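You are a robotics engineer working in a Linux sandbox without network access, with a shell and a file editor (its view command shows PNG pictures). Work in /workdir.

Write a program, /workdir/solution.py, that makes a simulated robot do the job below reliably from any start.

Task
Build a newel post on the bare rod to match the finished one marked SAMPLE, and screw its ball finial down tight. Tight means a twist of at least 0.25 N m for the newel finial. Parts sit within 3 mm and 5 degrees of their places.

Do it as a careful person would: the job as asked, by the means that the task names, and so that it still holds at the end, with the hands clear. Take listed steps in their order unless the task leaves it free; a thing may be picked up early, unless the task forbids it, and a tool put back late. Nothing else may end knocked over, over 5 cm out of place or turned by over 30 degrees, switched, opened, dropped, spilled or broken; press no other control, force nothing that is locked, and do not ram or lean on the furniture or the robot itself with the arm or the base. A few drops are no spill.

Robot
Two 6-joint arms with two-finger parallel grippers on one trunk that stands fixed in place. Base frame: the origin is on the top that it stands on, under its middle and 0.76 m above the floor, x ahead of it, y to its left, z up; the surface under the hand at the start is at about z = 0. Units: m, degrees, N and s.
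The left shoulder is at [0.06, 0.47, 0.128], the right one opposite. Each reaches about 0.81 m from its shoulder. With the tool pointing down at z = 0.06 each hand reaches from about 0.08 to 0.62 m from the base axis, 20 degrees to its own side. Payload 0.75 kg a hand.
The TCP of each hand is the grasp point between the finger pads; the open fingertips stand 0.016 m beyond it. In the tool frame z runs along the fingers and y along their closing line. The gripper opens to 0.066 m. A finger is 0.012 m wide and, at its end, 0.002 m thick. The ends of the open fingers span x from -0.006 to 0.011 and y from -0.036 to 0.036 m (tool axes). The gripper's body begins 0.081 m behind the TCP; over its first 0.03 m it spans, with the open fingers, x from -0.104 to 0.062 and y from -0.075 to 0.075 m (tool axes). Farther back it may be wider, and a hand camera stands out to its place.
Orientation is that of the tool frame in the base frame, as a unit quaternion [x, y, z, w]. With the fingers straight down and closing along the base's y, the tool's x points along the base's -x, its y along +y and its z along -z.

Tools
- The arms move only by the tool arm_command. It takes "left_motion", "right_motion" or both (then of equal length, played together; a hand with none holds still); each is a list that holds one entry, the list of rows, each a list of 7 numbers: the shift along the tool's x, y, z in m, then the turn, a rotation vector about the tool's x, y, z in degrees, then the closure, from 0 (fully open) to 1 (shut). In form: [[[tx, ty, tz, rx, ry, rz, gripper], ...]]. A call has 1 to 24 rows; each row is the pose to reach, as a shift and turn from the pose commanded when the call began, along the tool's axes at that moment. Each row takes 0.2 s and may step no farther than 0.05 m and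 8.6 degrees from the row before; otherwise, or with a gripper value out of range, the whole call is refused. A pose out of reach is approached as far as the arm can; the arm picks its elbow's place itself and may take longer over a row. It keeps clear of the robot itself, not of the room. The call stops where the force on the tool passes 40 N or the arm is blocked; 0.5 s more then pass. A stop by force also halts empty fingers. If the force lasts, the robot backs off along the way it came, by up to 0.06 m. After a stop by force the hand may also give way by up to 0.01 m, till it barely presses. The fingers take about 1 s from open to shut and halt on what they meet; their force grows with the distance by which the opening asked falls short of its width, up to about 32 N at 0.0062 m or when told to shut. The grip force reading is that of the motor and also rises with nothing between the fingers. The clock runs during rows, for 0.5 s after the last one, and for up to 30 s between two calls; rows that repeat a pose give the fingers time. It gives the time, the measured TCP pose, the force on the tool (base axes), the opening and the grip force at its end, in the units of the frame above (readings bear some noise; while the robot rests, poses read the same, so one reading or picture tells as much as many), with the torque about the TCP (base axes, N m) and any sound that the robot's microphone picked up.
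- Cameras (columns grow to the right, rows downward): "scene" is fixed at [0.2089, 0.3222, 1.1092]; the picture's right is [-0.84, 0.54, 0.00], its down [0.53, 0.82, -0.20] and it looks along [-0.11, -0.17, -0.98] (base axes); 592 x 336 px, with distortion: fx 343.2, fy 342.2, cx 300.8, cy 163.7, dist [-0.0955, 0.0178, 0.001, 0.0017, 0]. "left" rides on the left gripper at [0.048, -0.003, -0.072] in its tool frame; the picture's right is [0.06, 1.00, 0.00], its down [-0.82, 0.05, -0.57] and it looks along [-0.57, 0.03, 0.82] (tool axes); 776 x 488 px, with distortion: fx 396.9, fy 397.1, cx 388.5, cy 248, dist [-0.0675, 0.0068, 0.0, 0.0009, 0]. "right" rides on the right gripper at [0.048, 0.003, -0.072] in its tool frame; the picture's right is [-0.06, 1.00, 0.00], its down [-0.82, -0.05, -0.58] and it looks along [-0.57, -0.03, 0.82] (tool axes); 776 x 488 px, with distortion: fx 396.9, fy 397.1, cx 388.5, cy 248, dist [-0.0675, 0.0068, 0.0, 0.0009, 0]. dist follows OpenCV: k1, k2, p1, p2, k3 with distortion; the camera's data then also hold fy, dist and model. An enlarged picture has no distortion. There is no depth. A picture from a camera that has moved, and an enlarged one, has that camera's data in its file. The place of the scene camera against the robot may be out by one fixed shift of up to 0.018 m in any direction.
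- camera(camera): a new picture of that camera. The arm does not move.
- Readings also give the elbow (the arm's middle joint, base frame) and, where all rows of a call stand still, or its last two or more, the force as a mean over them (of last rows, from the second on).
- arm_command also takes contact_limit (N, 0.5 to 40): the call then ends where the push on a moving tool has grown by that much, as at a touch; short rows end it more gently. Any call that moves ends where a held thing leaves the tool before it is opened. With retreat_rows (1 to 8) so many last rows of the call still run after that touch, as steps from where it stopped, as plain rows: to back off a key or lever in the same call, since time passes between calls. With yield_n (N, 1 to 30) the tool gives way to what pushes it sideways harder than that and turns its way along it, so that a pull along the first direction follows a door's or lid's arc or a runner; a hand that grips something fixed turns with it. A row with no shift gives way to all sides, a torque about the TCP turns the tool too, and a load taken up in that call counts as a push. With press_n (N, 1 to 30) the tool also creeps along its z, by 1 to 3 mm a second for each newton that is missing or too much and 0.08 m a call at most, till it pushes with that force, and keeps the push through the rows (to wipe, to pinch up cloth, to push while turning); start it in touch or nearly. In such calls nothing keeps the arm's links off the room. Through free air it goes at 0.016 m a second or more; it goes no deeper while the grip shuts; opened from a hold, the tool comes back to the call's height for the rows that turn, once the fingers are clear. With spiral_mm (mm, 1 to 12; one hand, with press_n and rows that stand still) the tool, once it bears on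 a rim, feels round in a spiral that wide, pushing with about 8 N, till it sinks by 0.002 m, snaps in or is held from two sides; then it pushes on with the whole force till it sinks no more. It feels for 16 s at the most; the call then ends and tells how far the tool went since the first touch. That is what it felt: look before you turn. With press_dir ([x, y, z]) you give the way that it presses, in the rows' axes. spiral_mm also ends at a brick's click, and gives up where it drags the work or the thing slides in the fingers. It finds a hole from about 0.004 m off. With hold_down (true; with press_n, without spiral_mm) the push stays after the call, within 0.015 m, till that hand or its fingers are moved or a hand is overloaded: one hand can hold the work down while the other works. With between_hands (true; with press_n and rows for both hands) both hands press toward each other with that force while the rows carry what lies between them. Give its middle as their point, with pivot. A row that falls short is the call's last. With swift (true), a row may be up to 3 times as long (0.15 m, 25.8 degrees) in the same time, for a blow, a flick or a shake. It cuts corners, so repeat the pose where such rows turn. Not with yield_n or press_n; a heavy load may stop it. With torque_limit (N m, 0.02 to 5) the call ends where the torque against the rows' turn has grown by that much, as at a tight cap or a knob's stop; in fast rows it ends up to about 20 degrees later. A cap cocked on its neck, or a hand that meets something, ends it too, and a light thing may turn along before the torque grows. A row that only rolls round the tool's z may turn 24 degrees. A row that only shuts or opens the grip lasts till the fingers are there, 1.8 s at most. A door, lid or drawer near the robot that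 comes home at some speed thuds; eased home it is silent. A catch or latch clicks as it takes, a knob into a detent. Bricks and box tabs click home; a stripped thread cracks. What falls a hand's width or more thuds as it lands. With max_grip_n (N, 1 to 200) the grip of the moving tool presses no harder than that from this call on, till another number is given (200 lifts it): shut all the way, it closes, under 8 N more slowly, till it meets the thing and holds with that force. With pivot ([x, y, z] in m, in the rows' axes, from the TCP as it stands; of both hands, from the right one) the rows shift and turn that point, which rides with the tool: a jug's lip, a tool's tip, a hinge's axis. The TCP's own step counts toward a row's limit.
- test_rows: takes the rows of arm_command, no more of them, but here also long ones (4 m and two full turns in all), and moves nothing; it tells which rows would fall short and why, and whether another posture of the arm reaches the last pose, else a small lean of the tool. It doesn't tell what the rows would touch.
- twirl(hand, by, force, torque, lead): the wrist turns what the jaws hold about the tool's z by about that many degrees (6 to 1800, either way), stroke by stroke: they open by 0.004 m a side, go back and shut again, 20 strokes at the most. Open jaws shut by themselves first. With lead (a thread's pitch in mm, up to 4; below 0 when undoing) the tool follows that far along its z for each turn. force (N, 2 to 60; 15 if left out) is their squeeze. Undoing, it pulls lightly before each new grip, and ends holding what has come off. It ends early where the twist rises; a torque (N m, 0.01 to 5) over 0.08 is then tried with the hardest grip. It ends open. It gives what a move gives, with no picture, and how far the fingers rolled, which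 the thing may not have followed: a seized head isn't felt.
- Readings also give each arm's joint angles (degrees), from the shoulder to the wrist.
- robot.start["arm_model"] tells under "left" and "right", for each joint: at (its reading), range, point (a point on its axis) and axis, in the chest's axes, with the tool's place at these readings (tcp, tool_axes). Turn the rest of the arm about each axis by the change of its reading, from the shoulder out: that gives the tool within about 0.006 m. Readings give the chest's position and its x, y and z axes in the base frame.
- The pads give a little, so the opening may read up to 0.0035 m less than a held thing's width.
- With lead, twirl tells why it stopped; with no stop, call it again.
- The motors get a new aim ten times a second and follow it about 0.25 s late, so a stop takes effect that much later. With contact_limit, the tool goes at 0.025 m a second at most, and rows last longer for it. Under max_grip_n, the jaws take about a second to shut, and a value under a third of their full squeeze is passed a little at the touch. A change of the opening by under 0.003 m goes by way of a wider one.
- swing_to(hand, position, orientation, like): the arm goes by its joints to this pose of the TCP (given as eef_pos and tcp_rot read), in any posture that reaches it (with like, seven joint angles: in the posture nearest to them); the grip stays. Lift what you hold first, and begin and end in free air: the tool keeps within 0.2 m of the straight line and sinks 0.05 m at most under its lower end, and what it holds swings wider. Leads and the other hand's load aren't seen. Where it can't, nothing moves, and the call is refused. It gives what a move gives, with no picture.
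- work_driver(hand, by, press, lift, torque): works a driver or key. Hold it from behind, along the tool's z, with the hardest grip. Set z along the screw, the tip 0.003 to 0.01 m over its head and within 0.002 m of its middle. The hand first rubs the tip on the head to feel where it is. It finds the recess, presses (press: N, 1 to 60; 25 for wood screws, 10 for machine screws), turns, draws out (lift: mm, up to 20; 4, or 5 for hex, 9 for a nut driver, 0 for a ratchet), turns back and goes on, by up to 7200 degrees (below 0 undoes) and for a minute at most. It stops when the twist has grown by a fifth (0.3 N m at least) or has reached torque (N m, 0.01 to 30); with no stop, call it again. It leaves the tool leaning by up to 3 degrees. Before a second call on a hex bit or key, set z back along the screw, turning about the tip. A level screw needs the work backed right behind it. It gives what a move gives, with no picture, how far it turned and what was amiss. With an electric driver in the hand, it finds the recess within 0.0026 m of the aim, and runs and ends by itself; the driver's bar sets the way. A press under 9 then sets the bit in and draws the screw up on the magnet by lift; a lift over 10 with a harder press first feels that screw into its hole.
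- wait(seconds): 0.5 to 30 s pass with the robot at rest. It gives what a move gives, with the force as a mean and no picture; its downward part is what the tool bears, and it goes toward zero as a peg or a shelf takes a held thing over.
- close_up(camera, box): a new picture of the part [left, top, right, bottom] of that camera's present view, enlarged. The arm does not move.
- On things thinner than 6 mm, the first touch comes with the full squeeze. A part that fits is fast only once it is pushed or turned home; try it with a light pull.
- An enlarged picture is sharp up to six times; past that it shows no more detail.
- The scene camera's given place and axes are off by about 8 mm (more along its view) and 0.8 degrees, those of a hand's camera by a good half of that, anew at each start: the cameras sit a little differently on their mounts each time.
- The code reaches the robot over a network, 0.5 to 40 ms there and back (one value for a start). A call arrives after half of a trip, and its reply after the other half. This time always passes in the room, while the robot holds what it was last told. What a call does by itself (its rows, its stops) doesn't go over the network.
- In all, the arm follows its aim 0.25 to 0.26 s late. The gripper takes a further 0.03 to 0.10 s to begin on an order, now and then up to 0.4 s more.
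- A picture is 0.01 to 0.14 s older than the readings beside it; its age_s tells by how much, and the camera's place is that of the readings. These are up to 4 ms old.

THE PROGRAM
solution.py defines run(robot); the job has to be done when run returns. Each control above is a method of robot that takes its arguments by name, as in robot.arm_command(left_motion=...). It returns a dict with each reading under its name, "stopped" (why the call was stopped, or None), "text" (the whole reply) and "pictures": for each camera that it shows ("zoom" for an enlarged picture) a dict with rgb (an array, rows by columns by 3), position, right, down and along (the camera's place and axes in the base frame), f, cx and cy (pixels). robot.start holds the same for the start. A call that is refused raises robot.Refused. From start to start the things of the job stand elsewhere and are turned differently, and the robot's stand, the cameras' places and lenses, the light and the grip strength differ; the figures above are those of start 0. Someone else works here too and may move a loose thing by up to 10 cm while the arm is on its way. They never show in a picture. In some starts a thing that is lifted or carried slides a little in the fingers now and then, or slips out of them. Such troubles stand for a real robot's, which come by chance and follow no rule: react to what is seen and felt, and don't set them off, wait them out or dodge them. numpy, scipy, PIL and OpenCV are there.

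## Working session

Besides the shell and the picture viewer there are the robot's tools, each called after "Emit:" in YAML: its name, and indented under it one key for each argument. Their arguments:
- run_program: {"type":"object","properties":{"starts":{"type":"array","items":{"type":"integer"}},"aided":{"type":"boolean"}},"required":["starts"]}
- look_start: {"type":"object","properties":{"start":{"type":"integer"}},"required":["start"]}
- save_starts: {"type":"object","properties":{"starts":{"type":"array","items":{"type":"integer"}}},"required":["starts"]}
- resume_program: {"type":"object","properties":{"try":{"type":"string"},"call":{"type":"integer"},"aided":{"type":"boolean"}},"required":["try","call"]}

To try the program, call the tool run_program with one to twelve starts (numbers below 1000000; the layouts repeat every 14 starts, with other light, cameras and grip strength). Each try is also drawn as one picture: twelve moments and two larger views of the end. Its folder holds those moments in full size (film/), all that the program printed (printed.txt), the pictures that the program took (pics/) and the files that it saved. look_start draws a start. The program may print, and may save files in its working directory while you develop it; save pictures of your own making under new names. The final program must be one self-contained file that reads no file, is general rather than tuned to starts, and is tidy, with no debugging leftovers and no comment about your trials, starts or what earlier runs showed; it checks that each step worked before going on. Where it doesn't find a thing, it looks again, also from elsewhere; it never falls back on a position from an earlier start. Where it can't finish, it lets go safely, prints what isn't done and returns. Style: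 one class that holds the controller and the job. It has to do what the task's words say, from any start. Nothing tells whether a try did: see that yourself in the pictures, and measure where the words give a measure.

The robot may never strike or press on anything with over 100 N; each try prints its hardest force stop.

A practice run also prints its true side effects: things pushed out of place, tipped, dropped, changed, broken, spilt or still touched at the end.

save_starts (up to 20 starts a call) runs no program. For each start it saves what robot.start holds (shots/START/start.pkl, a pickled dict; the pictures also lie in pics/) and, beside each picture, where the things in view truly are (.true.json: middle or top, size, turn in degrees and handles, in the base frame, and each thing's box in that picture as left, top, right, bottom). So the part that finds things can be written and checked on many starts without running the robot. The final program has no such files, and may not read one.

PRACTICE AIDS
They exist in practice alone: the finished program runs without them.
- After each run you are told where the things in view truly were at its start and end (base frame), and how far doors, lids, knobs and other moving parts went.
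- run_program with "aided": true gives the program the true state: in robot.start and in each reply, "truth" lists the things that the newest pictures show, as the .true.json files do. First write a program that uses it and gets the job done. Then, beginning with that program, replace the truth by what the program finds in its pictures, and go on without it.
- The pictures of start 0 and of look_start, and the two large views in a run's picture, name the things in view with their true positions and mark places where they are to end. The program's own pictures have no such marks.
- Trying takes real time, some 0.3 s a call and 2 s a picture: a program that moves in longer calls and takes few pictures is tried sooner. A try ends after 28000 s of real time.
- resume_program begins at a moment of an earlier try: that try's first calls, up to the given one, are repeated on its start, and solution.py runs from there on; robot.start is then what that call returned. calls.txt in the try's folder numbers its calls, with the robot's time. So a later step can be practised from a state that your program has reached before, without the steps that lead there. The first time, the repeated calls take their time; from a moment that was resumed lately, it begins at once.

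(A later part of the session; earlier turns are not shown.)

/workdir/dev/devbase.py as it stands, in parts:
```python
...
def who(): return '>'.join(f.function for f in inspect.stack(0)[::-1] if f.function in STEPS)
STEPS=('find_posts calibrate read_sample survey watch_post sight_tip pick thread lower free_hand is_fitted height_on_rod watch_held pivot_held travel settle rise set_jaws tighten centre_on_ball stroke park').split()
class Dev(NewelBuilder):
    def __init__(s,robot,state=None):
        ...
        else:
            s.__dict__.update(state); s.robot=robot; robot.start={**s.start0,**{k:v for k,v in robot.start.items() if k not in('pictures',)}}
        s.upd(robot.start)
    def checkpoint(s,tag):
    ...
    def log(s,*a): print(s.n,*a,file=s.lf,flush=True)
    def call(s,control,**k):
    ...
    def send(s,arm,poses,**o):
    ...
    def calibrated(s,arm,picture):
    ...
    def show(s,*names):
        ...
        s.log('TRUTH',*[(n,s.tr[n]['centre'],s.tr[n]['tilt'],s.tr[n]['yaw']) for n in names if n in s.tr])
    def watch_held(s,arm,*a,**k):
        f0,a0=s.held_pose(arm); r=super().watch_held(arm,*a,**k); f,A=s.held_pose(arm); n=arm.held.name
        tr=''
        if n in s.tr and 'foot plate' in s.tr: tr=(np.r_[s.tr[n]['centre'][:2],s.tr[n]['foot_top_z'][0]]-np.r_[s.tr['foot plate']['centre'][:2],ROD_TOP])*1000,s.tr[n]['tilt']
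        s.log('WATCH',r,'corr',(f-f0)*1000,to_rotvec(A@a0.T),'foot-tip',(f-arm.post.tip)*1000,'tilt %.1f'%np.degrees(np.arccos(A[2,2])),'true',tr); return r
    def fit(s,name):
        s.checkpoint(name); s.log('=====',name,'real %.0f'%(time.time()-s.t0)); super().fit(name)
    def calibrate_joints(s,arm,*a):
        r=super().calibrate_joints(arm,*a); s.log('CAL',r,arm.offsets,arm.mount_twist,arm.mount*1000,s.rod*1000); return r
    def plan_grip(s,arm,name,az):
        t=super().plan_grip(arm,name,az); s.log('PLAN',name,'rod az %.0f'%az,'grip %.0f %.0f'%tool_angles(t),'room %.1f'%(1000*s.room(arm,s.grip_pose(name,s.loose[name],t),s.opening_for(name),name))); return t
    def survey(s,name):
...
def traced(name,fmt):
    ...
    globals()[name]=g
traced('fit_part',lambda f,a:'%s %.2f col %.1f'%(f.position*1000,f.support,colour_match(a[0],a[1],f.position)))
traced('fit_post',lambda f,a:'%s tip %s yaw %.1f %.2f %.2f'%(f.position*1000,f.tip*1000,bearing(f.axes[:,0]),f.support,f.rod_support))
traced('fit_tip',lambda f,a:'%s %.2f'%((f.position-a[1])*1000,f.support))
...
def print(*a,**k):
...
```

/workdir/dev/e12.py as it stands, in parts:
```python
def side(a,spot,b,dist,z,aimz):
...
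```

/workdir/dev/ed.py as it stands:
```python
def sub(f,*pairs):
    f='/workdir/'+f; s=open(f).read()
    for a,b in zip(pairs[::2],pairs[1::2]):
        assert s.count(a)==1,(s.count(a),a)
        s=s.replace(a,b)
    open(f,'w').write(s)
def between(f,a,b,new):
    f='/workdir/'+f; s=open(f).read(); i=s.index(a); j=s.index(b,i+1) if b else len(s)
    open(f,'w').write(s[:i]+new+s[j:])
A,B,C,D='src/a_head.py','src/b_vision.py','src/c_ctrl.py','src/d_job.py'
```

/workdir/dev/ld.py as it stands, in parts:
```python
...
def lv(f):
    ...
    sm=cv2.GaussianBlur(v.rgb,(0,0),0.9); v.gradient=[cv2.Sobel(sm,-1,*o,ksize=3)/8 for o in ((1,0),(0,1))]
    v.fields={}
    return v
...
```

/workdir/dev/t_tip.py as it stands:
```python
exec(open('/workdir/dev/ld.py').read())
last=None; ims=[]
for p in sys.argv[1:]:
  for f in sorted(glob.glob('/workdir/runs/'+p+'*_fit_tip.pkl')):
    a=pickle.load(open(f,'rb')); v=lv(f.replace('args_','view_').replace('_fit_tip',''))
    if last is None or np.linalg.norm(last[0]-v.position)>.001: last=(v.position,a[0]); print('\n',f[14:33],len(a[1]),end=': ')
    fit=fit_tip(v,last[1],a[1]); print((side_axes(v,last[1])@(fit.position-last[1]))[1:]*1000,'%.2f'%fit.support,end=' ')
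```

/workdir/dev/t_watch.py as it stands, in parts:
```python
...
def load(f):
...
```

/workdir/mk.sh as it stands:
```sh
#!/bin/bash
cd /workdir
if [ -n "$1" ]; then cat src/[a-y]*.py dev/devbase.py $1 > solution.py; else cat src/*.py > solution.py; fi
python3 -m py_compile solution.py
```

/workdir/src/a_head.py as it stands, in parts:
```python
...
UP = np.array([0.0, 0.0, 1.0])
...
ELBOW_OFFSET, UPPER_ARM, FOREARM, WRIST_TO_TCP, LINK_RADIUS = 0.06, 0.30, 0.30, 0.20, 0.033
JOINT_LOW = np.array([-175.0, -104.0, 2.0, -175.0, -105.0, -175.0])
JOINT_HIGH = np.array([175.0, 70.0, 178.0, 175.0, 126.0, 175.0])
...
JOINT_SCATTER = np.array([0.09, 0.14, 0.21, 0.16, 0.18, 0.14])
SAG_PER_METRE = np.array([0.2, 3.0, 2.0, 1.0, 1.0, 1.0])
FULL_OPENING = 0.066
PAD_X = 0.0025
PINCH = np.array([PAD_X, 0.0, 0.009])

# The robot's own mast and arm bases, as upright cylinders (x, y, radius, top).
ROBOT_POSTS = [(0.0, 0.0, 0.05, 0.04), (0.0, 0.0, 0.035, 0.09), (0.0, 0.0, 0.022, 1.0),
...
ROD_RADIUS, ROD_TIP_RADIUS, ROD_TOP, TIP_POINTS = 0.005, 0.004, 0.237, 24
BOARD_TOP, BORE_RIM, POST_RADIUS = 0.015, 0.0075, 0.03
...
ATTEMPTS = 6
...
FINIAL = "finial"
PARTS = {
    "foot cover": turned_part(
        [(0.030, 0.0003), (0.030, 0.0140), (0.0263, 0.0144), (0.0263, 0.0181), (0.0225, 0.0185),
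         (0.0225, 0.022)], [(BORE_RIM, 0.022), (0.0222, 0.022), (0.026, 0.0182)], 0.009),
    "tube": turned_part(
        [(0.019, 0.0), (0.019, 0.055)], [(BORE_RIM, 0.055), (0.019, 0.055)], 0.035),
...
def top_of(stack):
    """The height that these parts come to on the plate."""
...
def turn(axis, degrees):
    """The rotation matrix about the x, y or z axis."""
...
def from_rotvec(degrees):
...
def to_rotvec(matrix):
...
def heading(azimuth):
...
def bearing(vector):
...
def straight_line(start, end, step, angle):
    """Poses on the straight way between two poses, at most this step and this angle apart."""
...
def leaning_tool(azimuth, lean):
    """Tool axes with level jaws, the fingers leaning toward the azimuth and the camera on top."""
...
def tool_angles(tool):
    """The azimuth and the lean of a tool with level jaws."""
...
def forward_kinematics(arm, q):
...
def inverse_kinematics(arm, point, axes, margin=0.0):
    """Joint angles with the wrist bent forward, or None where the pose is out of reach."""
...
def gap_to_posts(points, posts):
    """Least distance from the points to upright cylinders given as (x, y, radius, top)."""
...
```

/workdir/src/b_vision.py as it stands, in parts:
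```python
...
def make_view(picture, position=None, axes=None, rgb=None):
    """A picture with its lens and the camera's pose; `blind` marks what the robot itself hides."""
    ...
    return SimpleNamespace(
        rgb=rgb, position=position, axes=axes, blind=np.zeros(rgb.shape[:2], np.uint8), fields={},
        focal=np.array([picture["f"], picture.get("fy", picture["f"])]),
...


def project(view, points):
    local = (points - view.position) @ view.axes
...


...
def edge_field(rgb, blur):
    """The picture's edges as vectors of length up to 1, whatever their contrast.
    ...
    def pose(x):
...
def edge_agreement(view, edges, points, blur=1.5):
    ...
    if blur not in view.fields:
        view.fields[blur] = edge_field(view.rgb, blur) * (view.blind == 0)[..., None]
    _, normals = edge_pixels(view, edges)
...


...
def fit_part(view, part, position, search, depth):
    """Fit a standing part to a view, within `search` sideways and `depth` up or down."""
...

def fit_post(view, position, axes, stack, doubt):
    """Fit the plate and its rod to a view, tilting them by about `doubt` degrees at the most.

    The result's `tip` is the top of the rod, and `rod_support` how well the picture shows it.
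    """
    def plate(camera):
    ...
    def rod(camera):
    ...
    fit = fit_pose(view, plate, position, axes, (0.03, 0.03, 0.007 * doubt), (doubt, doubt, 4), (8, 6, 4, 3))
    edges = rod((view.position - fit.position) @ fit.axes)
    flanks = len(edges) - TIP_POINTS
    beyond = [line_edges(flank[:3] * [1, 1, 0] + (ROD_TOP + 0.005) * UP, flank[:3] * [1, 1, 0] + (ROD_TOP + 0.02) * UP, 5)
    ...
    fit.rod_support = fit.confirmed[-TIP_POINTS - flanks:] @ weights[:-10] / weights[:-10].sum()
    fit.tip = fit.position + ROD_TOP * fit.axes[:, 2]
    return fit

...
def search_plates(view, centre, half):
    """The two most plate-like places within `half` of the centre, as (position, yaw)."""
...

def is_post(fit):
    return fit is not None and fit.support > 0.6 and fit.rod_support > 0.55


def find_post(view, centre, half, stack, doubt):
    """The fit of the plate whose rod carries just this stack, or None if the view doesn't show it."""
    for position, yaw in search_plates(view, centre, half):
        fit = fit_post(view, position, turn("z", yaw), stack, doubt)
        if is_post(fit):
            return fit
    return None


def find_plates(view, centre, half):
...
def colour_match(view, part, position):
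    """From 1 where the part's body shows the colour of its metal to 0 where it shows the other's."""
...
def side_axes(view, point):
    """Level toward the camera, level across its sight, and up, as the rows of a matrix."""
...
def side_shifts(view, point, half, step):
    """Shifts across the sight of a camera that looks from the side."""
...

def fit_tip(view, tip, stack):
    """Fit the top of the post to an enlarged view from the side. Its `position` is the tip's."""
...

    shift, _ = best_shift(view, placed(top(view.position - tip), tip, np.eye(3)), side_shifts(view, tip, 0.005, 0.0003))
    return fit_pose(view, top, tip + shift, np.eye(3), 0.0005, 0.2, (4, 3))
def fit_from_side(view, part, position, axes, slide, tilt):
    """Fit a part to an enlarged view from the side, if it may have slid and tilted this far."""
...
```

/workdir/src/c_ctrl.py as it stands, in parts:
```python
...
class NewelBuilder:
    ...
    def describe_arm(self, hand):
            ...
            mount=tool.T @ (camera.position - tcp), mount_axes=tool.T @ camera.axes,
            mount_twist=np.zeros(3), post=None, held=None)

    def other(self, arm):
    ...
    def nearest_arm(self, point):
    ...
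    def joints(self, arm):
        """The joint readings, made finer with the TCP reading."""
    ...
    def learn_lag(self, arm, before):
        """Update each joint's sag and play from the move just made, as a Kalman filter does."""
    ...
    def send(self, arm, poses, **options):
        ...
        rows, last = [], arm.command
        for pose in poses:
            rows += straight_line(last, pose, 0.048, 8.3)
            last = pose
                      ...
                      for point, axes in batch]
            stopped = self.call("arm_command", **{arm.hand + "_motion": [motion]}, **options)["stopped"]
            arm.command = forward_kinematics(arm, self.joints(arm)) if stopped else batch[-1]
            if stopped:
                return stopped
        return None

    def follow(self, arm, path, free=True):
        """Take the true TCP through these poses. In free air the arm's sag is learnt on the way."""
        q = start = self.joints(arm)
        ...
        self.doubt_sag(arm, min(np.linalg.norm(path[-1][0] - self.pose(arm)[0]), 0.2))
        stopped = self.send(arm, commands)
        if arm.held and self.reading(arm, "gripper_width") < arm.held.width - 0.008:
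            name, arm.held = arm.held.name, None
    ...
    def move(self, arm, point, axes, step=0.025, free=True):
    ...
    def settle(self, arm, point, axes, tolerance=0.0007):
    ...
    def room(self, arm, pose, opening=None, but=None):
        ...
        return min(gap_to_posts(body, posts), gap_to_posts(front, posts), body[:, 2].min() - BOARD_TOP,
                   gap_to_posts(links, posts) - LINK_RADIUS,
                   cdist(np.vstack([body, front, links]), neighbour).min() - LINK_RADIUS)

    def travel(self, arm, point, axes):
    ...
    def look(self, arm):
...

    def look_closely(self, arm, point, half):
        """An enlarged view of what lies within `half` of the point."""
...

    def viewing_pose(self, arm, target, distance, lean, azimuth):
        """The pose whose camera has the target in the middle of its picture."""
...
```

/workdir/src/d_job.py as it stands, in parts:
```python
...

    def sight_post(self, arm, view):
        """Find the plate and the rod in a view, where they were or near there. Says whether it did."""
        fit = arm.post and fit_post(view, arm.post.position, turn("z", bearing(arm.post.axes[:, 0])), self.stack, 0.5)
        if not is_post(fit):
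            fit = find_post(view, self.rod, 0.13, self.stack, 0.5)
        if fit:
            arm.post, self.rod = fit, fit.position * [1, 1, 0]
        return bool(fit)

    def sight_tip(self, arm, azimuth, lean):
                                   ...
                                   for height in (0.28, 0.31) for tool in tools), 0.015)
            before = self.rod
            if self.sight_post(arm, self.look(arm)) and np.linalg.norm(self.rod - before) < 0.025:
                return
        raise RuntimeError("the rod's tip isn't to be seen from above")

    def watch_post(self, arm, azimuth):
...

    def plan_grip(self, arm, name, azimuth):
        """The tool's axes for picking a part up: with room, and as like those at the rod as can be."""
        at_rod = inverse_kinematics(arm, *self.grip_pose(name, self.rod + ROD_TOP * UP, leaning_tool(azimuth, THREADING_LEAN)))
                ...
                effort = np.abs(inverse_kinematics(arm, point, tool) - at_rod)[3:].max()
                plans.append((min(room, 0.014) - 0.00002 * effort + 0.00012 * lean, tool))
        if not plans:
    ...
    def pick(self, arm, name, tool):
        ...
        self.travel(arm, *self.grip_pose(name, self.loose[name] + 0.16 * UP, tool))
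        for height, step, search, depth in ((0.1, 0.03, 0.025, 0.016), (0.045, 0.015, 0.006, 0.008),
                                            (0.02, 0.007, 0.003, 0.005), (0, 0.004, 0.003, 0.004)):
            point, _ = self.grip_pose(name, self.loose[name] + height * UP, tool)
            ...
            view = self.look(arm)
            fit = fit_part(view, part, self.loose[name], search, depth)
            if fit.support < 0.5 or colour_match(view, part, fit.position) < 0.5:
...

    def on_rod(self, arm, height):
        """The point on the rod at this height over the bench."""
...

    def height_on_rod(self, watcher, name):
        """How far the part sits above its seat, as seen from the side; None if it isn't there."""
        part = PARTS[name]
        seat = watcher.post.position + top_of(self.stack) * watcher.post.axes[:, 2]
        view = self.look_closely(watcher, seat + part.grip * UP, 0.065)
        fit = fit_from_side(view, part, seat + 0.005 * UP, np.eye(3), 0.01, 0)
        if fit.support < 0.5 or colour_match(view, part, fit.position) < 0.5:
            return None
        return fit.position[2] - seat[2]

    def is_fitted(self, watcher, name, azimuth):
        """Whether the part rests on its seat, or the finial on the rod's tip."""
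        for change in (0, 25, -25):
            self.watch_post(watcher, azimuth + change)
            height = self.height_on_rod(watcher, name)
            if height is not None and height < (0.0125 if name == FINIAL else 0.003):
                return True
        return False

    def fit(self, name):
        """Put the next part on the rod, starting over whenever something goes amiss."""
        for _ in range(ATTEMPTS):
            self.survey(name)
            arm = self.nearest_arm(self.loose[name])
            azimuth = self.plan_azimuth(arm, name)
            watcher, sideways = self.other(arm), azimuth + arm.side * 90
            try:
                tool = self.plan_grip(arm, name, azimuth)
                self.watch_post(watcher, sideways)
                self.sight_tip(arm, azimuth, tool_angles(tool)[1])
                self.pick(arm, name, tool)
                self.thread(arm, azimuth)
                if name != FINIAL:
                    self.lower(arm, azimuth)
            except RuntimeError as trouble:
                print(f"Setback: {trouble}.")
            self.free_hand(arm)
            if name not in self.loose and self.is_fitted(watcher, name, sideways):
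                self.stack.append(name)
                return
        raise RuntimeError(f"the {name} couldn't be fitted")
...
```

```bash
cd /workdir && awk '$2=="l" && $1>=280 && $1<=359 {printf "%s ",$1; for(i=0;i<6;i++) printf "%6.2f",$(12+i)-$(18+i); printf "  | dq"; for(i=0;i<6;i++) printf "%6.1f",$(18+i)-$(6+i); print ""}' runs/020_start1/joints.log; grep "out of reach" runs/020_start1/dev.log | cut -c1-4 | tr '\n' ' '
```

```text
286   0.90 -1.09  0.20 -0.79 -0.59  0.96  | dq   0.3 -37.7  31.8  -8.2  -3.0  16.4
290   0.70  0.43 -1.17 -0.25  0.18  0.08  | dq   1.3  42.7 -39.6   6.9   5.7 -12.1
292   0.49 -0.64  0.11 -0.57 -0.54  0.53  | dq  -5.9 -56.1  65.8   0.4 -17.1   1.9
293   0.56  0.68  0.18 -0.58 -0.62  0.62  | dq   0.3   5.7   9.9   5.8  -9.8 -12.4
295   0.70  0.62 -0.08 -0.65 -0.95  0.87  | dq   0.1   8.1   7.5  11.0  -9.2 -16.4
297   0.53  4.36  1.66  5.07 -3.62 -6.74  | dq   0.2   2.1   0.9   2.6  -1.3  -3.6
298   0.52  4.38  1.57  5.00 -3.48 -6.65  | dq   0.0  -0.0   0.1   0.1  -0.1  -0.1
299   1.47  0.63  1.98 -0.97 -2.98 -0.41  | dq  -0.8 -13.4 -33.5 -21.3  32.8  40.9
300   1.09  0.40  2.11 -0.72 -3.15 -0.72  | dq   5.1  13.8 -11.7  -5.5  -0.8   2.4
304   0.43  0.51  1.89 -0.22 -2.21 -1.88  | dq   1.4  40.1 -40.1   7.3   6.8 -13.0
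306   1.05 -0.35  3.03 -0.05 -3.82 -1.27  | dq  -6.6 -56.5  66.9  -0.5 -17.3   2.7
307   0.93  2.33  2.52  1.55 -3.91 -2.72  | dq   0.6   4.5  10.5   4.5 -10.4 -10.9
309   0.30  4.48  1.85  4.79 -3.65 -6.53  | dq   0.7   7.0   8.0   8.8 -10.1 -13.8
311  -0.36 11.16  3.63 14.18 -6.72-18.64  | dq   0.2   0.7   0.5   0.4  -0.7  -0.8
312  -0.44 11.16  3.55 14.18 -6.58-18.71  | dq   0.1   0.0   0.1   0.0  -0.1   0.1
313   1.27  0.83  6.11 -0.32 -6.11 -2.64  | dq  -0.8 -10.1 -36.6 -17.6  35.4  36.3
314   0.85  1.33  5.74 -0.06 -6.75 -3.40  | dq   4.6  14.6  -8.8  -2.6  -2.7  -0.8
318  -0.04  1.06  5.42  0.47 -4.79 -4.85  | dq   1.4  39.8 -39.5   7.4   5.2 -12.3
320   0.26  1.42  6.64  1.99 -7.18 -4.95  | dq  -6.2 -57.8  66.2  -2.4 -16.1   3.2
321   0.54  6.29  5.44  5.69 -8.56 -9.08  | dq  -0.3   3.5  11.2   4.0  -9.5  -9.0
323   0.32 10.80  4.09 13.42 -8.79-17.30  | dq   0.7   6.3   8.3   5.4 -10.3 -10.8
325  -0.62 18.66  4.45 26.25-12.41-33.36  | dq   0.6  -2.0   2.3  -4.5  -0.1   4.7
327  -0.94 31.21  5.20 43.42-21.35-54.75  | dq   0.4  -6.8  -0.0  -8.4   6.6  10.1
328  -0.89 31.31  5.23 43.53-21.61-54.73  | dq  -0.1  -0.1  -0.0  -0.1   0.3  -0.0
329  -1.97 -0.42 15.61  1.17-14.66-11.16  | dq   2.4  -0.2 -46.7  -6.4  43.9  28.5
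330  -1.29  2.09 13.50  3.78-14.12-12.53  | dq   2.8  18.3  -9.6   4.8 -14.6  -9.0
334  -1.39  3.26  6.90  2.60 -9.41-11.12  | dq   0.6  40.9 -34.4   8.6   3.2 -14.8
336  -1.49  5.72 13.35  8.80-16.78-17.65  | dq  -6.2 -62.3  63.4  -7.9 -13.7   6.4
337  -1.09 13.56 11.19 15.82-20.33-25.31  | dq  -0.4  -1.7  12.1  -0.5  -6.3  -3.9
338  -1.01 13.62 10.89 15.69-20.15-25.12  | dq  -0.1  -0.1   0.3   0.1  -0.2  -0.2
339  -1.79  0.65 15.00  3.15-14.74-11.36  | dq   1.2   3.1 -27.9  -4.2  21.9  12.7
340  -1.18  1.97 12.82  4.23-14.33-12.56  | dq   3.7  17.7 -11.0   2.6  -6.5  -3.5
344  -1.28  3.11  7.19  2.83 -9.67-10.81  | dq   0.9  40.9 -35.0   8.8   3.2 -15.2
346  -1.36  5.61 13.56  9.25-16.98-18.06  | dq  -6.1 -60.2  62.0  -6.7 -12.4  11.1
347  -0.71 14.12 11.09 16.13-20.64-25.23  | dq  -0.6  -2.3  12.4  -0.9  -6.2  -5.2
348  -0.81 14.08 10.94 16.16-20.48-25.33  | dq   0.1   0.0   0.2  -0.0  -0.2   0.1
349  -1.24  0.56 15.19  3.42-15.28-11.34  | dq   0.1   3.1 -27.9  -4.5  22.0  12.4
350  -1.42  2.09 12.75  4.66-14.22-12.85  | dq   5.2  18.0 -10.9   2.9  -7.0  -3.1
354  -1.03  3.11  7.43  3.09 -9.78-11.25  | dq   0.4  40.8 -35.1   8.8   3.4 -14.9
356  -0.61  5.83 13.28  8.86-17.30-17.43  | dq  -6.0 -60.0  62.0  -5.9 -11.7   9.9
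357  -0.89 14.18 11.07 16.46-20.60-25.87  | dq   0.5  -2.2  12.1  -1.6  -6.5  -3.9
358  -0.96 14.10 10.84 16.47-20.36-25.93  | dq   0.1   0.1   0.2  -0.0  -0.2   0.1
359  -1.76  0.66 15.01  3.43-14.72-11.69  | dq   0.8   3.0 -27.9  -4.3  21.6  12.6
297  311  325  327  
```

```bash
cd /workdir
python3 - <<'E'
exec(open('dev/ed.py').read())
sub(A,'SAG_PER_METRE = np.array([0.2,','SAG_PER_METRE = np.array([0.4,',
 'JOINT_LOW =','LEAST_REACH = 0.175\nJOINT_LOW =',
 'PINCH = np.array([PAD_X, 0.0, 0.009])\n','PINCH = np.array([PAD_X, 0.0, 0.009])\nBALL_DEPTH = 0.006\n')
sub(C,'''        for pose in poses:
            rows += straight_line(last, pose, 0.048, 8.3)''','''        for pose in poses:
            rows += straight_line(last, pose, 0.048, 25 if options.get("swift") else 8.3)''',
'''            stopped = self.call("arm_command", **{arm.hand + "_motion": [motion]}, **options)["stopped"]
            arm.command = forward_kinematics(arm, self.joints(arm)) if stopped else batch[-1]
            if stopped:
                return stopped
        return None
''','''            reply = self.call("arm_command", **{arm.hand + "_motion": [motion]}, **options)
            arm.command = batch[-1]
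            if reply["stopped"] or "out of reach" in reply["text"]:
                lag = 0 if reply["stopped"] else arm.lag[:, 0] + arm.trend * arm.lag[:, 1]
                arm.command = forward_kinematics(arm, self.joints(arm) + lag)
                arm.lag_doubt[:, 0, 0] += 0.3**2
                return reply["stopped"] or "a pose was out of reach"
        return None
''',
'''    def follow(self, arm, path, free=True):
        """Take the true TCP through these poses. In free air the arm's sag is learnt on the way."""''',
'''    def follow(self, arm, path, free=True, **options):
        """Take the true TCP through these poses. Says whether a limit on the torque ended the move.

        In free air the arm's sag is learnt on the way.
        """''',
'stopped = self.send(arm, commands)\n','stopped = self.send(arm, commands, **options)\n',
'''        if stopped:
            raise RuntimeError(f"the {arm.hand} arm was stopped: {stopped}")
        if free:
            self.learn_lag(arm, start)
''','''        if stopped and not ("torque_limit" in options and "torque" in stopped):
            raise RuntimeError(f"the {arm.hand} arm was stopped: {stopped}")
        if free:
            self.learn_lag(arm, start)
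        return bool(stopped)
''',
'''                   gap_to_posts(links, posts) - LINK_RADIUS,
''','''                   gap_to_posts(links, posts) - LINK_RADIUS, np.linalg.norm(links[-1] - arm.shoulder) - LEAST_REACH,
''',
'mount_twist=np.zeros(3), post=None, held=None)','mount_twist=np.zeros(3), post=None, backdrop=None, held=None)')
between(C,'    def look_closely(','    def viewing_pose(','''    def box_around(self, arm, point):
        """The part of the hand camera's picture that shows a hand's width around the point."""
        lens = make_view(self.robot.start["pictures"][arm.hand],
                         *self.camera_pose(arm, self.joints(arm), arm.offsets, arm.mount_twist))
        size = np.array(lens.blind.shape[::-1])
        reach = 0.065 * lens.focal[0] / np.linalg.norm(point - lens.position)
        middle = np.clip(project(lens, point), reach, size - reach)
        return [int(edge) for edge in (*(middle - reach), *(middle + reach))]

    def look_closely(self, arm, box):
        view = self.calibrated(arm, self.call("close_up", camera=arm.hand, box=box)["pictures"]["zoom"])
        view.box = box
        return view

''')
sub(B,'''        view.fields[blur] = edge_field(view.rgb, blur) * (view.blind == 0)[..., None]''',
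'''        view.fields[blur] = edge_field(view.rgb, blur) * (view.blind == 0)[..., None] * view.heeded''',
'''blind=np.zeros(rgb.shape[:2], np.uint8), fields={},''','''blind=np.zeros(rgb.shape[:2], np.uint8), heeded=1, fields={},''',
'''def project(view, points):''','''def ignore_backdrop(view, backdrop):
    """Heed only those edges of a view that lie where it differs from an earlier one of the same scene."""
    now, before = (cv2.GaussianBlur(picture.rgb, (0, 0), 1.5) + 5 for picture in (view, backdrop))
    change = np.abs(now - np.median(now / before, axis=(0, 1)) * before).max(2)
    slope = np.hypot(*backdrop.gradient).max(2)
    changed = (change > 5 + cv2.dilate(slope, np.ones((5, 5)))).astype(np.uint8)
    changed = cv2.dilate(cv2.morphologyEx(changed, cv2.MORPH_OPEN, np.ones((3, 3))), np.ones((11, 11)))
    view.heeded, view.fields = changed[..., None], {}
    view.gradient = [gradient * view.heeded for gradient in view.gradient]


def project(view, points):''',
'side_shifts(view, tip, 0.005, 0.0003))','side_shifts(view, tip, search, 0.0003))',
'def fit_tip(view, tip, stack):','def fit_tip(view, tip, stack, search):',
'''def fit_post(view,''','''def fit_standing(view, part, guess, search):
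    """Fit a part that stands on the board or, if the picture clearly says so, on the bench."""
    sight = guess + part.grip * UP - view.position
    board, bench = (fit_part(view, part, guess + (floor - guess[2]) * sight / sight[2], search, 0.003)
                    for floor in (BOARD_TOP, 0.0))
    return bench if bench.support > board.support + 0.1 else board


def fit_post(view,''',
'''def is_post(fit):
    return fit is not None and fit.support > 0.6 and fit.rod_support > 0.55


def find_post(view, centre, half, stack, doubt):
    """The fit of the plate whose rod carries just this stack, or None if the view doesn't show it."""
    for position, yaw in search_plates(view, centre, half):
        fit = fit_post(view, position, turn("z", yaw), stack, doubt)
        if is_post(fit):
            return fit
    return None
''','''def is_post(fit):
    return fit.support > 0.6 and fit.rod_support > 0.55


def is_plate(fit):
    return fit.plate_support > 0.6


def find_post(view, centre, half, stack, doubt, proof=is_post):
    """The fit of the plate whose rod carries this stack, or None if the view doesn't show it."""
    fits = (fit_post(view, position, turn("z", yaw), stack, doubt) for position, yaw in search_plates(view, centre, half))
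    return next(filter(proof, fits), None)
''',
'''    The result's `tip` is the top of the rod, and `rod_support` how well the picture shows it.
''','''    The result's `tip` is the top of the rod, and it has a support for the plate and for the rod.
''',
'''    edges = rod((view.position - fit.position) @ fit.axes)
''','''    plate_support, edges = fit.support, rod((view.position - fit.position) @ fit.axes)
''',
'''    fit.tip = fit.position + ROD_TOP * fit.axes[:, 2]
''','''    fit.plate_support, fit.tip = plate_support, fit.position + ROD_TOP * fit.axes[:, 2]
''')
sub(D,'''    def sight_post(self, arm, view):
        """Find the plate and the rod in a view, where they were or near there. Says whether it did."""
        fit = arm.post and fit_post(view, arm.post.position, turn("z", bearing(arm.post.axes[:, 0])), self.stack, 0.5)
        if not is_post(fit):
            fit = find_post(view, self.rod, 0.13, self.stack, 0.5)
        if fit:
            arm.post, self.rod = fit, fit.position * [1, 1, 0]
        return bool(fit)
''','''    def sight_post(self, arm, view, proof):
        """Find the post in a view, where it was or near there. Says whether it is where it was."""
        fit = arm.post and fit_post(view, arm.post.position, turn("z", bearing(arm.post.axes[:, 0])), self.stack, 0.5)
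        if not (fit and proof(fit)):
            fit = find_post(view, self.rod, 0.13, self.stack, 0.5, proof)
        if fit is None or np.linalg.norm(fit.position - self.sample) < 0.1:
            return False
        before, arm.post, self.rod = self.rod, fit, fit.position * [1, 1, 0]
        return np.linalg.norm(self.rod - before) < 0.025
''',
'''            before = self.rod
            if self.sight_post(arm, self.look(arm)) and np.linalg.norm(self.rod - before) < 0.025:
                return
''','''            if self.sight_post(arm, self.look(arm), is_post):
                return
''',
'''            before = self.rod
            if (self.sight_post(arm, self.look_across(arm, self.rod, azimuth + change))
                    and np.linalg.norm(self.rod - before) < 0.025):
                return
''','''            if self.sight_post(arm, self.look_across(arm, self.rod, azimuth + change), is_plate):
                return
''',
'''    def plan_grip(self, arm, name, azimuth):
        """The tool's axes for picking a part up: with room, and as like those at the rod as can be."""''',
'''    def plan_grip(self, arm, name, azimuth, failed):
        """The tool's axes for picking a part up: with room, like those at the rod and unlike failed ones."""''',
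'''                plans.append((min(room, 0.014) - 0.00002 * effort + 0.00012 * lean, tool))''',
'''                repeats = sum(np.linalg.norm(to_rotvec(tool.T @ other)) < 15 for other in failed)
                plans.append((min(room, 0.014) - 0.00002 * effort + 0.00012 * lean - 0.004 * repeats, tool))''',
'''        for height, step, search, depth in ((0.1, 0.03, 0.025, 0.016), (0.045, 0.015, 0.006, 0.008),
                                            (0.02, 0.007, 0.003, 0.005), (0, 0.004, 0.003, 0.004)):''',
'''        for height, step, search in ((0.1, 0.03, 0.025), (0.045, 0.015, 0.006), (0.02, 0.007, 0.004), (0, 0.004, 0.003)):''',
'fit = fit_part(view, part, self.loose[name], search, depth)','fit = fit_standing(view, part, self.loose[name], search)')
between(D,'    def watch_held(','    def on_rod(','''    def watch_tip(self, watcher, view, search):
        """Measure the rod's tip in an enlarged view from the side."""
        tip = fit_tip(view, watcher.post.tip, self.stack, search)
        if tip.support < 0.4:
            raise RuntimeError("the top of the post isn't where it was")
        watcher.post.tip = tip.position

    def watch_held(self, arm, tip_shows=True):
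        """Have the other hand's camera measure the held part against the rod's tip. Says whether it could."""
        watcher, part = self.other(arm), PARTS[arm.held.name]
        foot, axes = self.held_pose(arm)
        view = self.look_closely(watcher, watcher.backdrop.box)
        if tip_shows:
            self.watch_tip(watcher, view, 0.003)
        ignore_backdrop(view, watcher.backdrop)
        expected = watcher.post.tip + foot - arm.post.tip
        fit = fit_from_side(view, part, expected, axes, 0.014, 18)
        if fit.support < 0.35:
            return False
        toward, *seen = side_axes(view, expected)
        tool = self.pose(arm)[1]
        forward = np.stack([heading(tool_angles(tool)[0]), UP], 1)
        shift = forward @ np.linalg.solve(seen @ forward, seen @ (fit.position - expected))
        spin = to_rotvec(fit.axes @ axes.T) @ toward * (tool[:, 1] @ toward) * tool[:, 1]
        self.hold_at(arm, foot + shift, from_rotvec(spin) @ axes)
        return True

    def bring_over_rod(self, arm, azimuth):
        """Carry the held part to just over the rod, under the eyes of the other hand."""
        watcher = self.other(arm)
        watcher.backdrop = self.look_closely(watcher, self.box_around(watcher, watcher.post.tip + 0.02 * UP))
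        self.watch_tip(watcher, watcher.backdrop, 0.008)
        self.travel(arm, *self.carrying_pose(arm, arm.post.tip + 0.04 * UP, azimuth))
        before = watcher.post
        if (not self.sight_post(watcher, self.look(watcher), is_plate)
                or np.linalg.norm(watcher.post.position - before.position) > 0.012):
            raise RuntimeError("the plate isn't where it was")
        watcher.post = before
        self.move(arm, *self.carrying_pose(arm, arm.post.tip + 0.025 * UP, azimuth), 0.005)
        self.watch_held(arm)

    def thread(self, arm, azimuth):
        """Feel the held part onto the rod's tip."""
        tip = arm.post.tip
        entry, push = (0.0015, 0.008) if arm.held.name == FINIAL else (0.008, 0.013)
        for nudge in (0, 0.002, -0.002, 0.004, -0.004):
            target = tip + nudge * heading(azimuth + 90)
            self.move(arm, *self.carrying_pose(arm, target + 0.012 * UP, azimuth), 0.005)
            self.watch_held(arm)
            self.settle(arm, *self.carrying_pose(arm, target + 0.005 * UP, azimuth))
            self.move(arm, *self.carrying_pose(arm, target - push * UP, azimuth), 0.002, free=False)
            seen = self.watch_held(arm, tip_shows=False)
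            foot = self.held_pose(arm)[0]
            if tip[2] - foot[2] > entry and (seen or arm.held.name != FINIAL):
                arm.held.threaded, arm.post.tip = True, np.array([*foot[:2], tip[2]])
                return
            self.move(arm, *self.carrying_pose(arm, target + 0.016 * UP, azimuth), 0.005)
        raise RuntimeError(f"the {arm.held.name} didn't go onto the rod")

''')
between(D,'    def height_on_rod(',None,'''    def height_on_rod(self, watcher, name):
        """How far the part sits above its seat, as seen from the side; None if it isn't there."""
        part, below = PARTS[name], (top_of(self.stack) - ROD_TOP) * UP
        view = self.look_closely(watcher, self.box_around(watcher, watcher.post.tip + below + 0.01 * UP))
        if name == FINIAL:
            self.watch_tip(watcher, view, 0.008)
            seat = watcher.post.tip + below
        else:
            seat = watcher.post.position + top_of(self.stack) * watcher.post.axes[:, 2]
        fit = fit_from_side(view, part, seat + 0.005 * UP, np.eye(3), 0.01, 0)
        if fit.support < 0.45 or colour_match(view, part, fit.position) < 0.5:
            return None
        return fit.position[2] - seat[2]

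    def is_fitted(self, watcher, name, azimuth):
        """Whether the part rests on its seat, or the finial on the rod's tip."""
        for change in (0, 25, -25):
            self.watch_post(watcher, azimuth + change)
            height = self.height_on_rod(watcher, name)
            if height is not None and height < (0.0128 if name == FINIAL else 0.004):
                return True
        return False

    def put_on(self, name):
        """Put the next part on the rod, starting over whenever something goes amiss."""
        failed = []
        for _ in range(ATTEMPTS):
            self.survey(name)
            arm = self.nearest_arm(self.loose[name])
            azimuth = self.plan_azimuth(arm, name)
            watcher, sideways, carried = self.other(arm), azimuth + arm.side * 90, False
            try:
                tool = self.plan_grip(arm, name, azimuth, failed)
                self.watch_post(watcher, sideways)
                self.sight_tip(arm, azimuth, tool_angles(tool)[1])
                failed.append(tool)
                self.pick(arm, name, tool)
                self.bring_over_rod(arm, azimuth)
                carried = True
                self.thread(arm, azimuth)
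                if name != FINIAL:
                    self.lower(arm, azimuth)
            except RuntimeError as trouble:
                print(f"Setback: {trouble}.")
            self.free_hand(arm)
            if carried and name not in self.loose and self.is_fitted(watcher, name, sideways):
                return
        raise RuntimeError(f"the {name} couldn't be put on the rod")

    # ------------------------------------------------------------ screwing the finial down

    def turning_pose(self, azimuth, lean, back=0.0):
        """The TCP's pose with the finial's ball between the pads, or so far back from there."""
        tool = leaning_tool(azimuth, lean)
        return self.loose[FINIAL] + PARTS[FINIAL].grip * UP - (BALL_DEPTH + back) * tool[:, 2], tool

    def plan_strokes(self):
        """The arm, the lean and the first and last azimuth of the longest stroke that has room."""
        plans = []
        for arm, lean in itertools.product(self.arms, (0, 10, 20, 30, 40, -10, -20)):
            first = before = None
            for azimuth in range(360, -360, -10):
                point, tool = self.turning_pose(azimuth, lean)
                q = inverse_kinematics(arm, point, tool)
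                if min(self.room(arm, (point + rise * UP, tool), but=FINIAL) for rise in (-0.011, 0.01)) < 0.012:
                    first = None
                    continue
                if first is None or np.abs(q - before).max() > 40:
                    first = azimuth
                before = q
                plans.append((min(first - azimuth, 300) - 3 * abs(lean), arm, lean, first, azimuth))
        _, arm, lean, first, last = max(plans, key=lambda plan: plan[0], default=(0, None, 0, 0, 0))
        if first - last < 40:
            raise RuntimeError("there is no room to turn the finial")
        return arm, lean, first, last

    def centre_on_ball(self, arm, search):
        """Where the hand's camera sees the finial's foot."""
        fit = fit_part(self.look(arm), PARTS[FINIAL], self.loose[FINIAL], search, 0.004)
        if fit.support < 0.4:
            raise RuntimeError("the finial isn't to be seen between the fingers")
        return fit.position

    def sweep(self, arm, lean, start, end, step, lead=0.0, **options):
        """Turn the hand about the ball from one azimuth to another, sinking by the lead for each turn."""
        path = []
        for azimuth in np.linspace(start, end, int(abs(end - start) / step) + 2)[1:]:
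            point, tool = self.turning_pose(azimuth, lean)
            path.append((point - lead * (start - azimuth) / 360 * UP, tool))
        return self.follow(arm, path, **options)

    # ------------------------------------------------------------ the job

    def build(self):
        self.find_posts()
        reader = self.nearest_arm(self.sample)
        self.calibrate(reader)
        self.read_sample(reader)
        self.calibrate(self.other(reader))
        for name in self.order:
            self.put_on(name)
            if name == FINIAL:
                self.tighten()
            self.stack.append(name)
''')
sub('dev/devbase.py','''    def fit(s,name):
        s.checkpoint(name); s.log('=====',name,'real %.0f'%(time.time()-s.t0)); super().fit(name)''','''    def put_on(s,name):
        s.checkpoint(name); s.log('=====',name,'real %.0f'%(time.time()-s.t0)); super().put_on(name)''',
'''def plan_grip(s,arm,name,az):
        t=super().plan_grip(arm,name,az)''','''def plan_grip(s,arm,name,az,f):
        t=super().plan_grip(arm,name,az,f)''',
"'%s tip %s yaw %.1f %.2f %.2f'%(f.position*1000,f.tip*1000,bearing(f.axes[:,0]),f.support,f.rod_support))","'%s tip %s yaw %.1f %.2f rod %.2f plate %.2f'%(f.position*1000,f.tip*1000,bearing(f.axes[:,0]),f.support,f.rod_support,f.plate_support))",
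"traced('fit_part',","traced('fit_standing',lambda f,a:'%s %.2f col %.1f'%(f.position*1000,f.support,colour_match(a[0],a[1],f.position)))\nif 0: traced('fit_part',",
"pick thread lower","pick bring_over_rod thread lower sweep",
"s.__dict__.update(state); s.robot=robot; robot.start={**s.start0,**{k:v for k,v in robot.start.items() if k not in('pictures',)}}",
"s.__dict__.update(state); s.robot=robot; robot.start={**robot.start,'pictures':s.start0['pictures'],'arm_model':s.start0['arm_model']}\n            for a in s.arms: a.backdrop=getattr(a,'backdrop',None)")
sub('dev/ld.py','v.fields={}','v.fields={}; v.heeded=1')
sub('dev/t_tip.py','fit_tip(v,last[1],a[1])','fit_tip(v,last[1],a[1],.005)')
E
cat > dev/e14.py <<'E'
def run(robot):
    d=Dev(robot,pickle.load(open('/workdir/runs/020_start1/state_285_bead.pkl','rb')))
    try:
        for name in d.order[len(d.stack):]:
            d.put_on(name)
            if name!=FINIAL: d.stack.append(name)
    except RuntimeError as e: print('FAILED',e); d.log(traceback.format_exc())
    d.checkpoint('end'); d.show(*PARTS,'foot plate'); print('real %.0f'%(time.time()-d.t0))
E
./mk.sh dev/e14.py; sed -n 283,287p runs/020_start1/calls.txt; head -3 runs/020_start1/calls.txt; grep "^28[2-6] " runs/020_start1/dev.log | cut -c1-100
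```

```text
283 454.5 s arm_command
284 454.5 s camera
285 454.9 s close_up
286 457.6 s arm_command
287 457.7 s camera
1 1.4 s arm_command
2 3.6 s arm_command
3 8.4 s arm_command
282 fit_from_side [ 3.  -3.7 -0.8] [ 0.  -0.8 -0. ] 0.70 col 1.0
283 is_fitted>watch_post>travel r t 454.5 p [ 349.  -128.4  216.4] az -29 lean -34.2 F [-14.5, -10.4
284 fit_post [156.2 -17.8   2. ] tip [152.3 -18.5 239. ] yaw 4.1 0.88 0.74
285 fit_from_side [ 2.6 -2.4 -2.7] [ 0.2 -0.7  0. ] 0.72 col 1.0
285 ===== bead real 563
286 survey>survey>travel l t 457.6 p [104.6 183.3 295.6] az -119 lean 40.5 F [6.7, -6.5, 5.6] Mz -0.
```

Emit:
resume_program:
  try: "020_start1"
  call: 285
  aided: true

```text
start 1: the program ran to its end; ended at 594 s after 114 calls; force stops 3, the hardest at 42 N; side effects: none; picture: runs/021_start1/film.png
truly, at the start (base frame, m): newel foot plate middle [0.139, -0.016, 0.118], turned -84.0 degrees; newel foot cover middle [0.09, 0.125, 0.026], turned -90.0 degrees; newel tube middle [0.16, 0.285, 0.043], turned -90.0 degrees; newel collar middle [0.03, 0.285, 0.023], turned -90.0 degrees; newel urn middle [0.16, 0.2, 0.045], turned -90.0 degrees; newel bead middle [0.078, 0.22, 0.038], turned -90.0 degrees; newel neck ring middle [0.015, 0.165, 0.023], turned -90.0 degrees; newel finial middle [0.17, 0.115, 0.045], turned -90.0 degrees; gear wheel middle [0.512, -0.521, 0.04], turned -90.0 degrees; cement flake middle [0.394, -0.38, 0.002], turned 29.0 degrees; cement flake middle [0.458, -0.39, 0.002], turned 71.0 degrees; cement flake middle [0.448, -0.354, 0.002], turned 48.0 degrees; cement flake middle [0.487, -0.335, 0.002], turned 35.0 degrees; wire end middle [0.461, -0.314, 0.001], turned -47.0 degrees; cement flake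 middle [0.426, -0.3, 0.002], turned 13.0 degrees; rusty plate middle [0.296, -0.332, 0.002], turned -90.0 degrees
truly, at the end (base frame, m): newel foot plate middle [0.139, -0.016, 0.118], turned -84.0 degrees; newel foot cover middle [0.139, -0.017, 0.021], turned 115.0 degrees; newel tube middle [0.139, -0.017, 0.06], turned -80.0 degrees; newel collar middle [0.139, -0.016, 0.095], turned 122.0 degrees; newel urn middle [0.139, -0.016, 0.133], turned -123.0 degrees; newel bead middle [0.139, -0.017, 0.186], turned -89.0 degrees; newel neck ring middle [0.139, -0.016, 0.217], turned -94.0 degrees; newel finial middle [0.139, -0.016, 0.264], turned -113.0 degrees; angle iron middle [0.299, -0.159, 0.018], turned 171.0 degrees; stone chip middle [0.349, -0.123, 0.005], turned -80.0 degrees; scrap plate middle [0.296, -0.242, 0.002], turned -90.0 degrees; stone chip middle [0.384, -0.115, 0.004], turned 4.0 degrees; stone chip middle [0.426, -0.159, 0.004], turned -76.0 degrees; finished sample post middle [0.116, -0.305, 0.143], turned -77.0 degrees; stone chip middle [0.433, -0.227, 0.004], turned -67.0 degrees; cement flake middle [0.455, -0.123, 0.002], turned 26.0 degrees
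real 190
```

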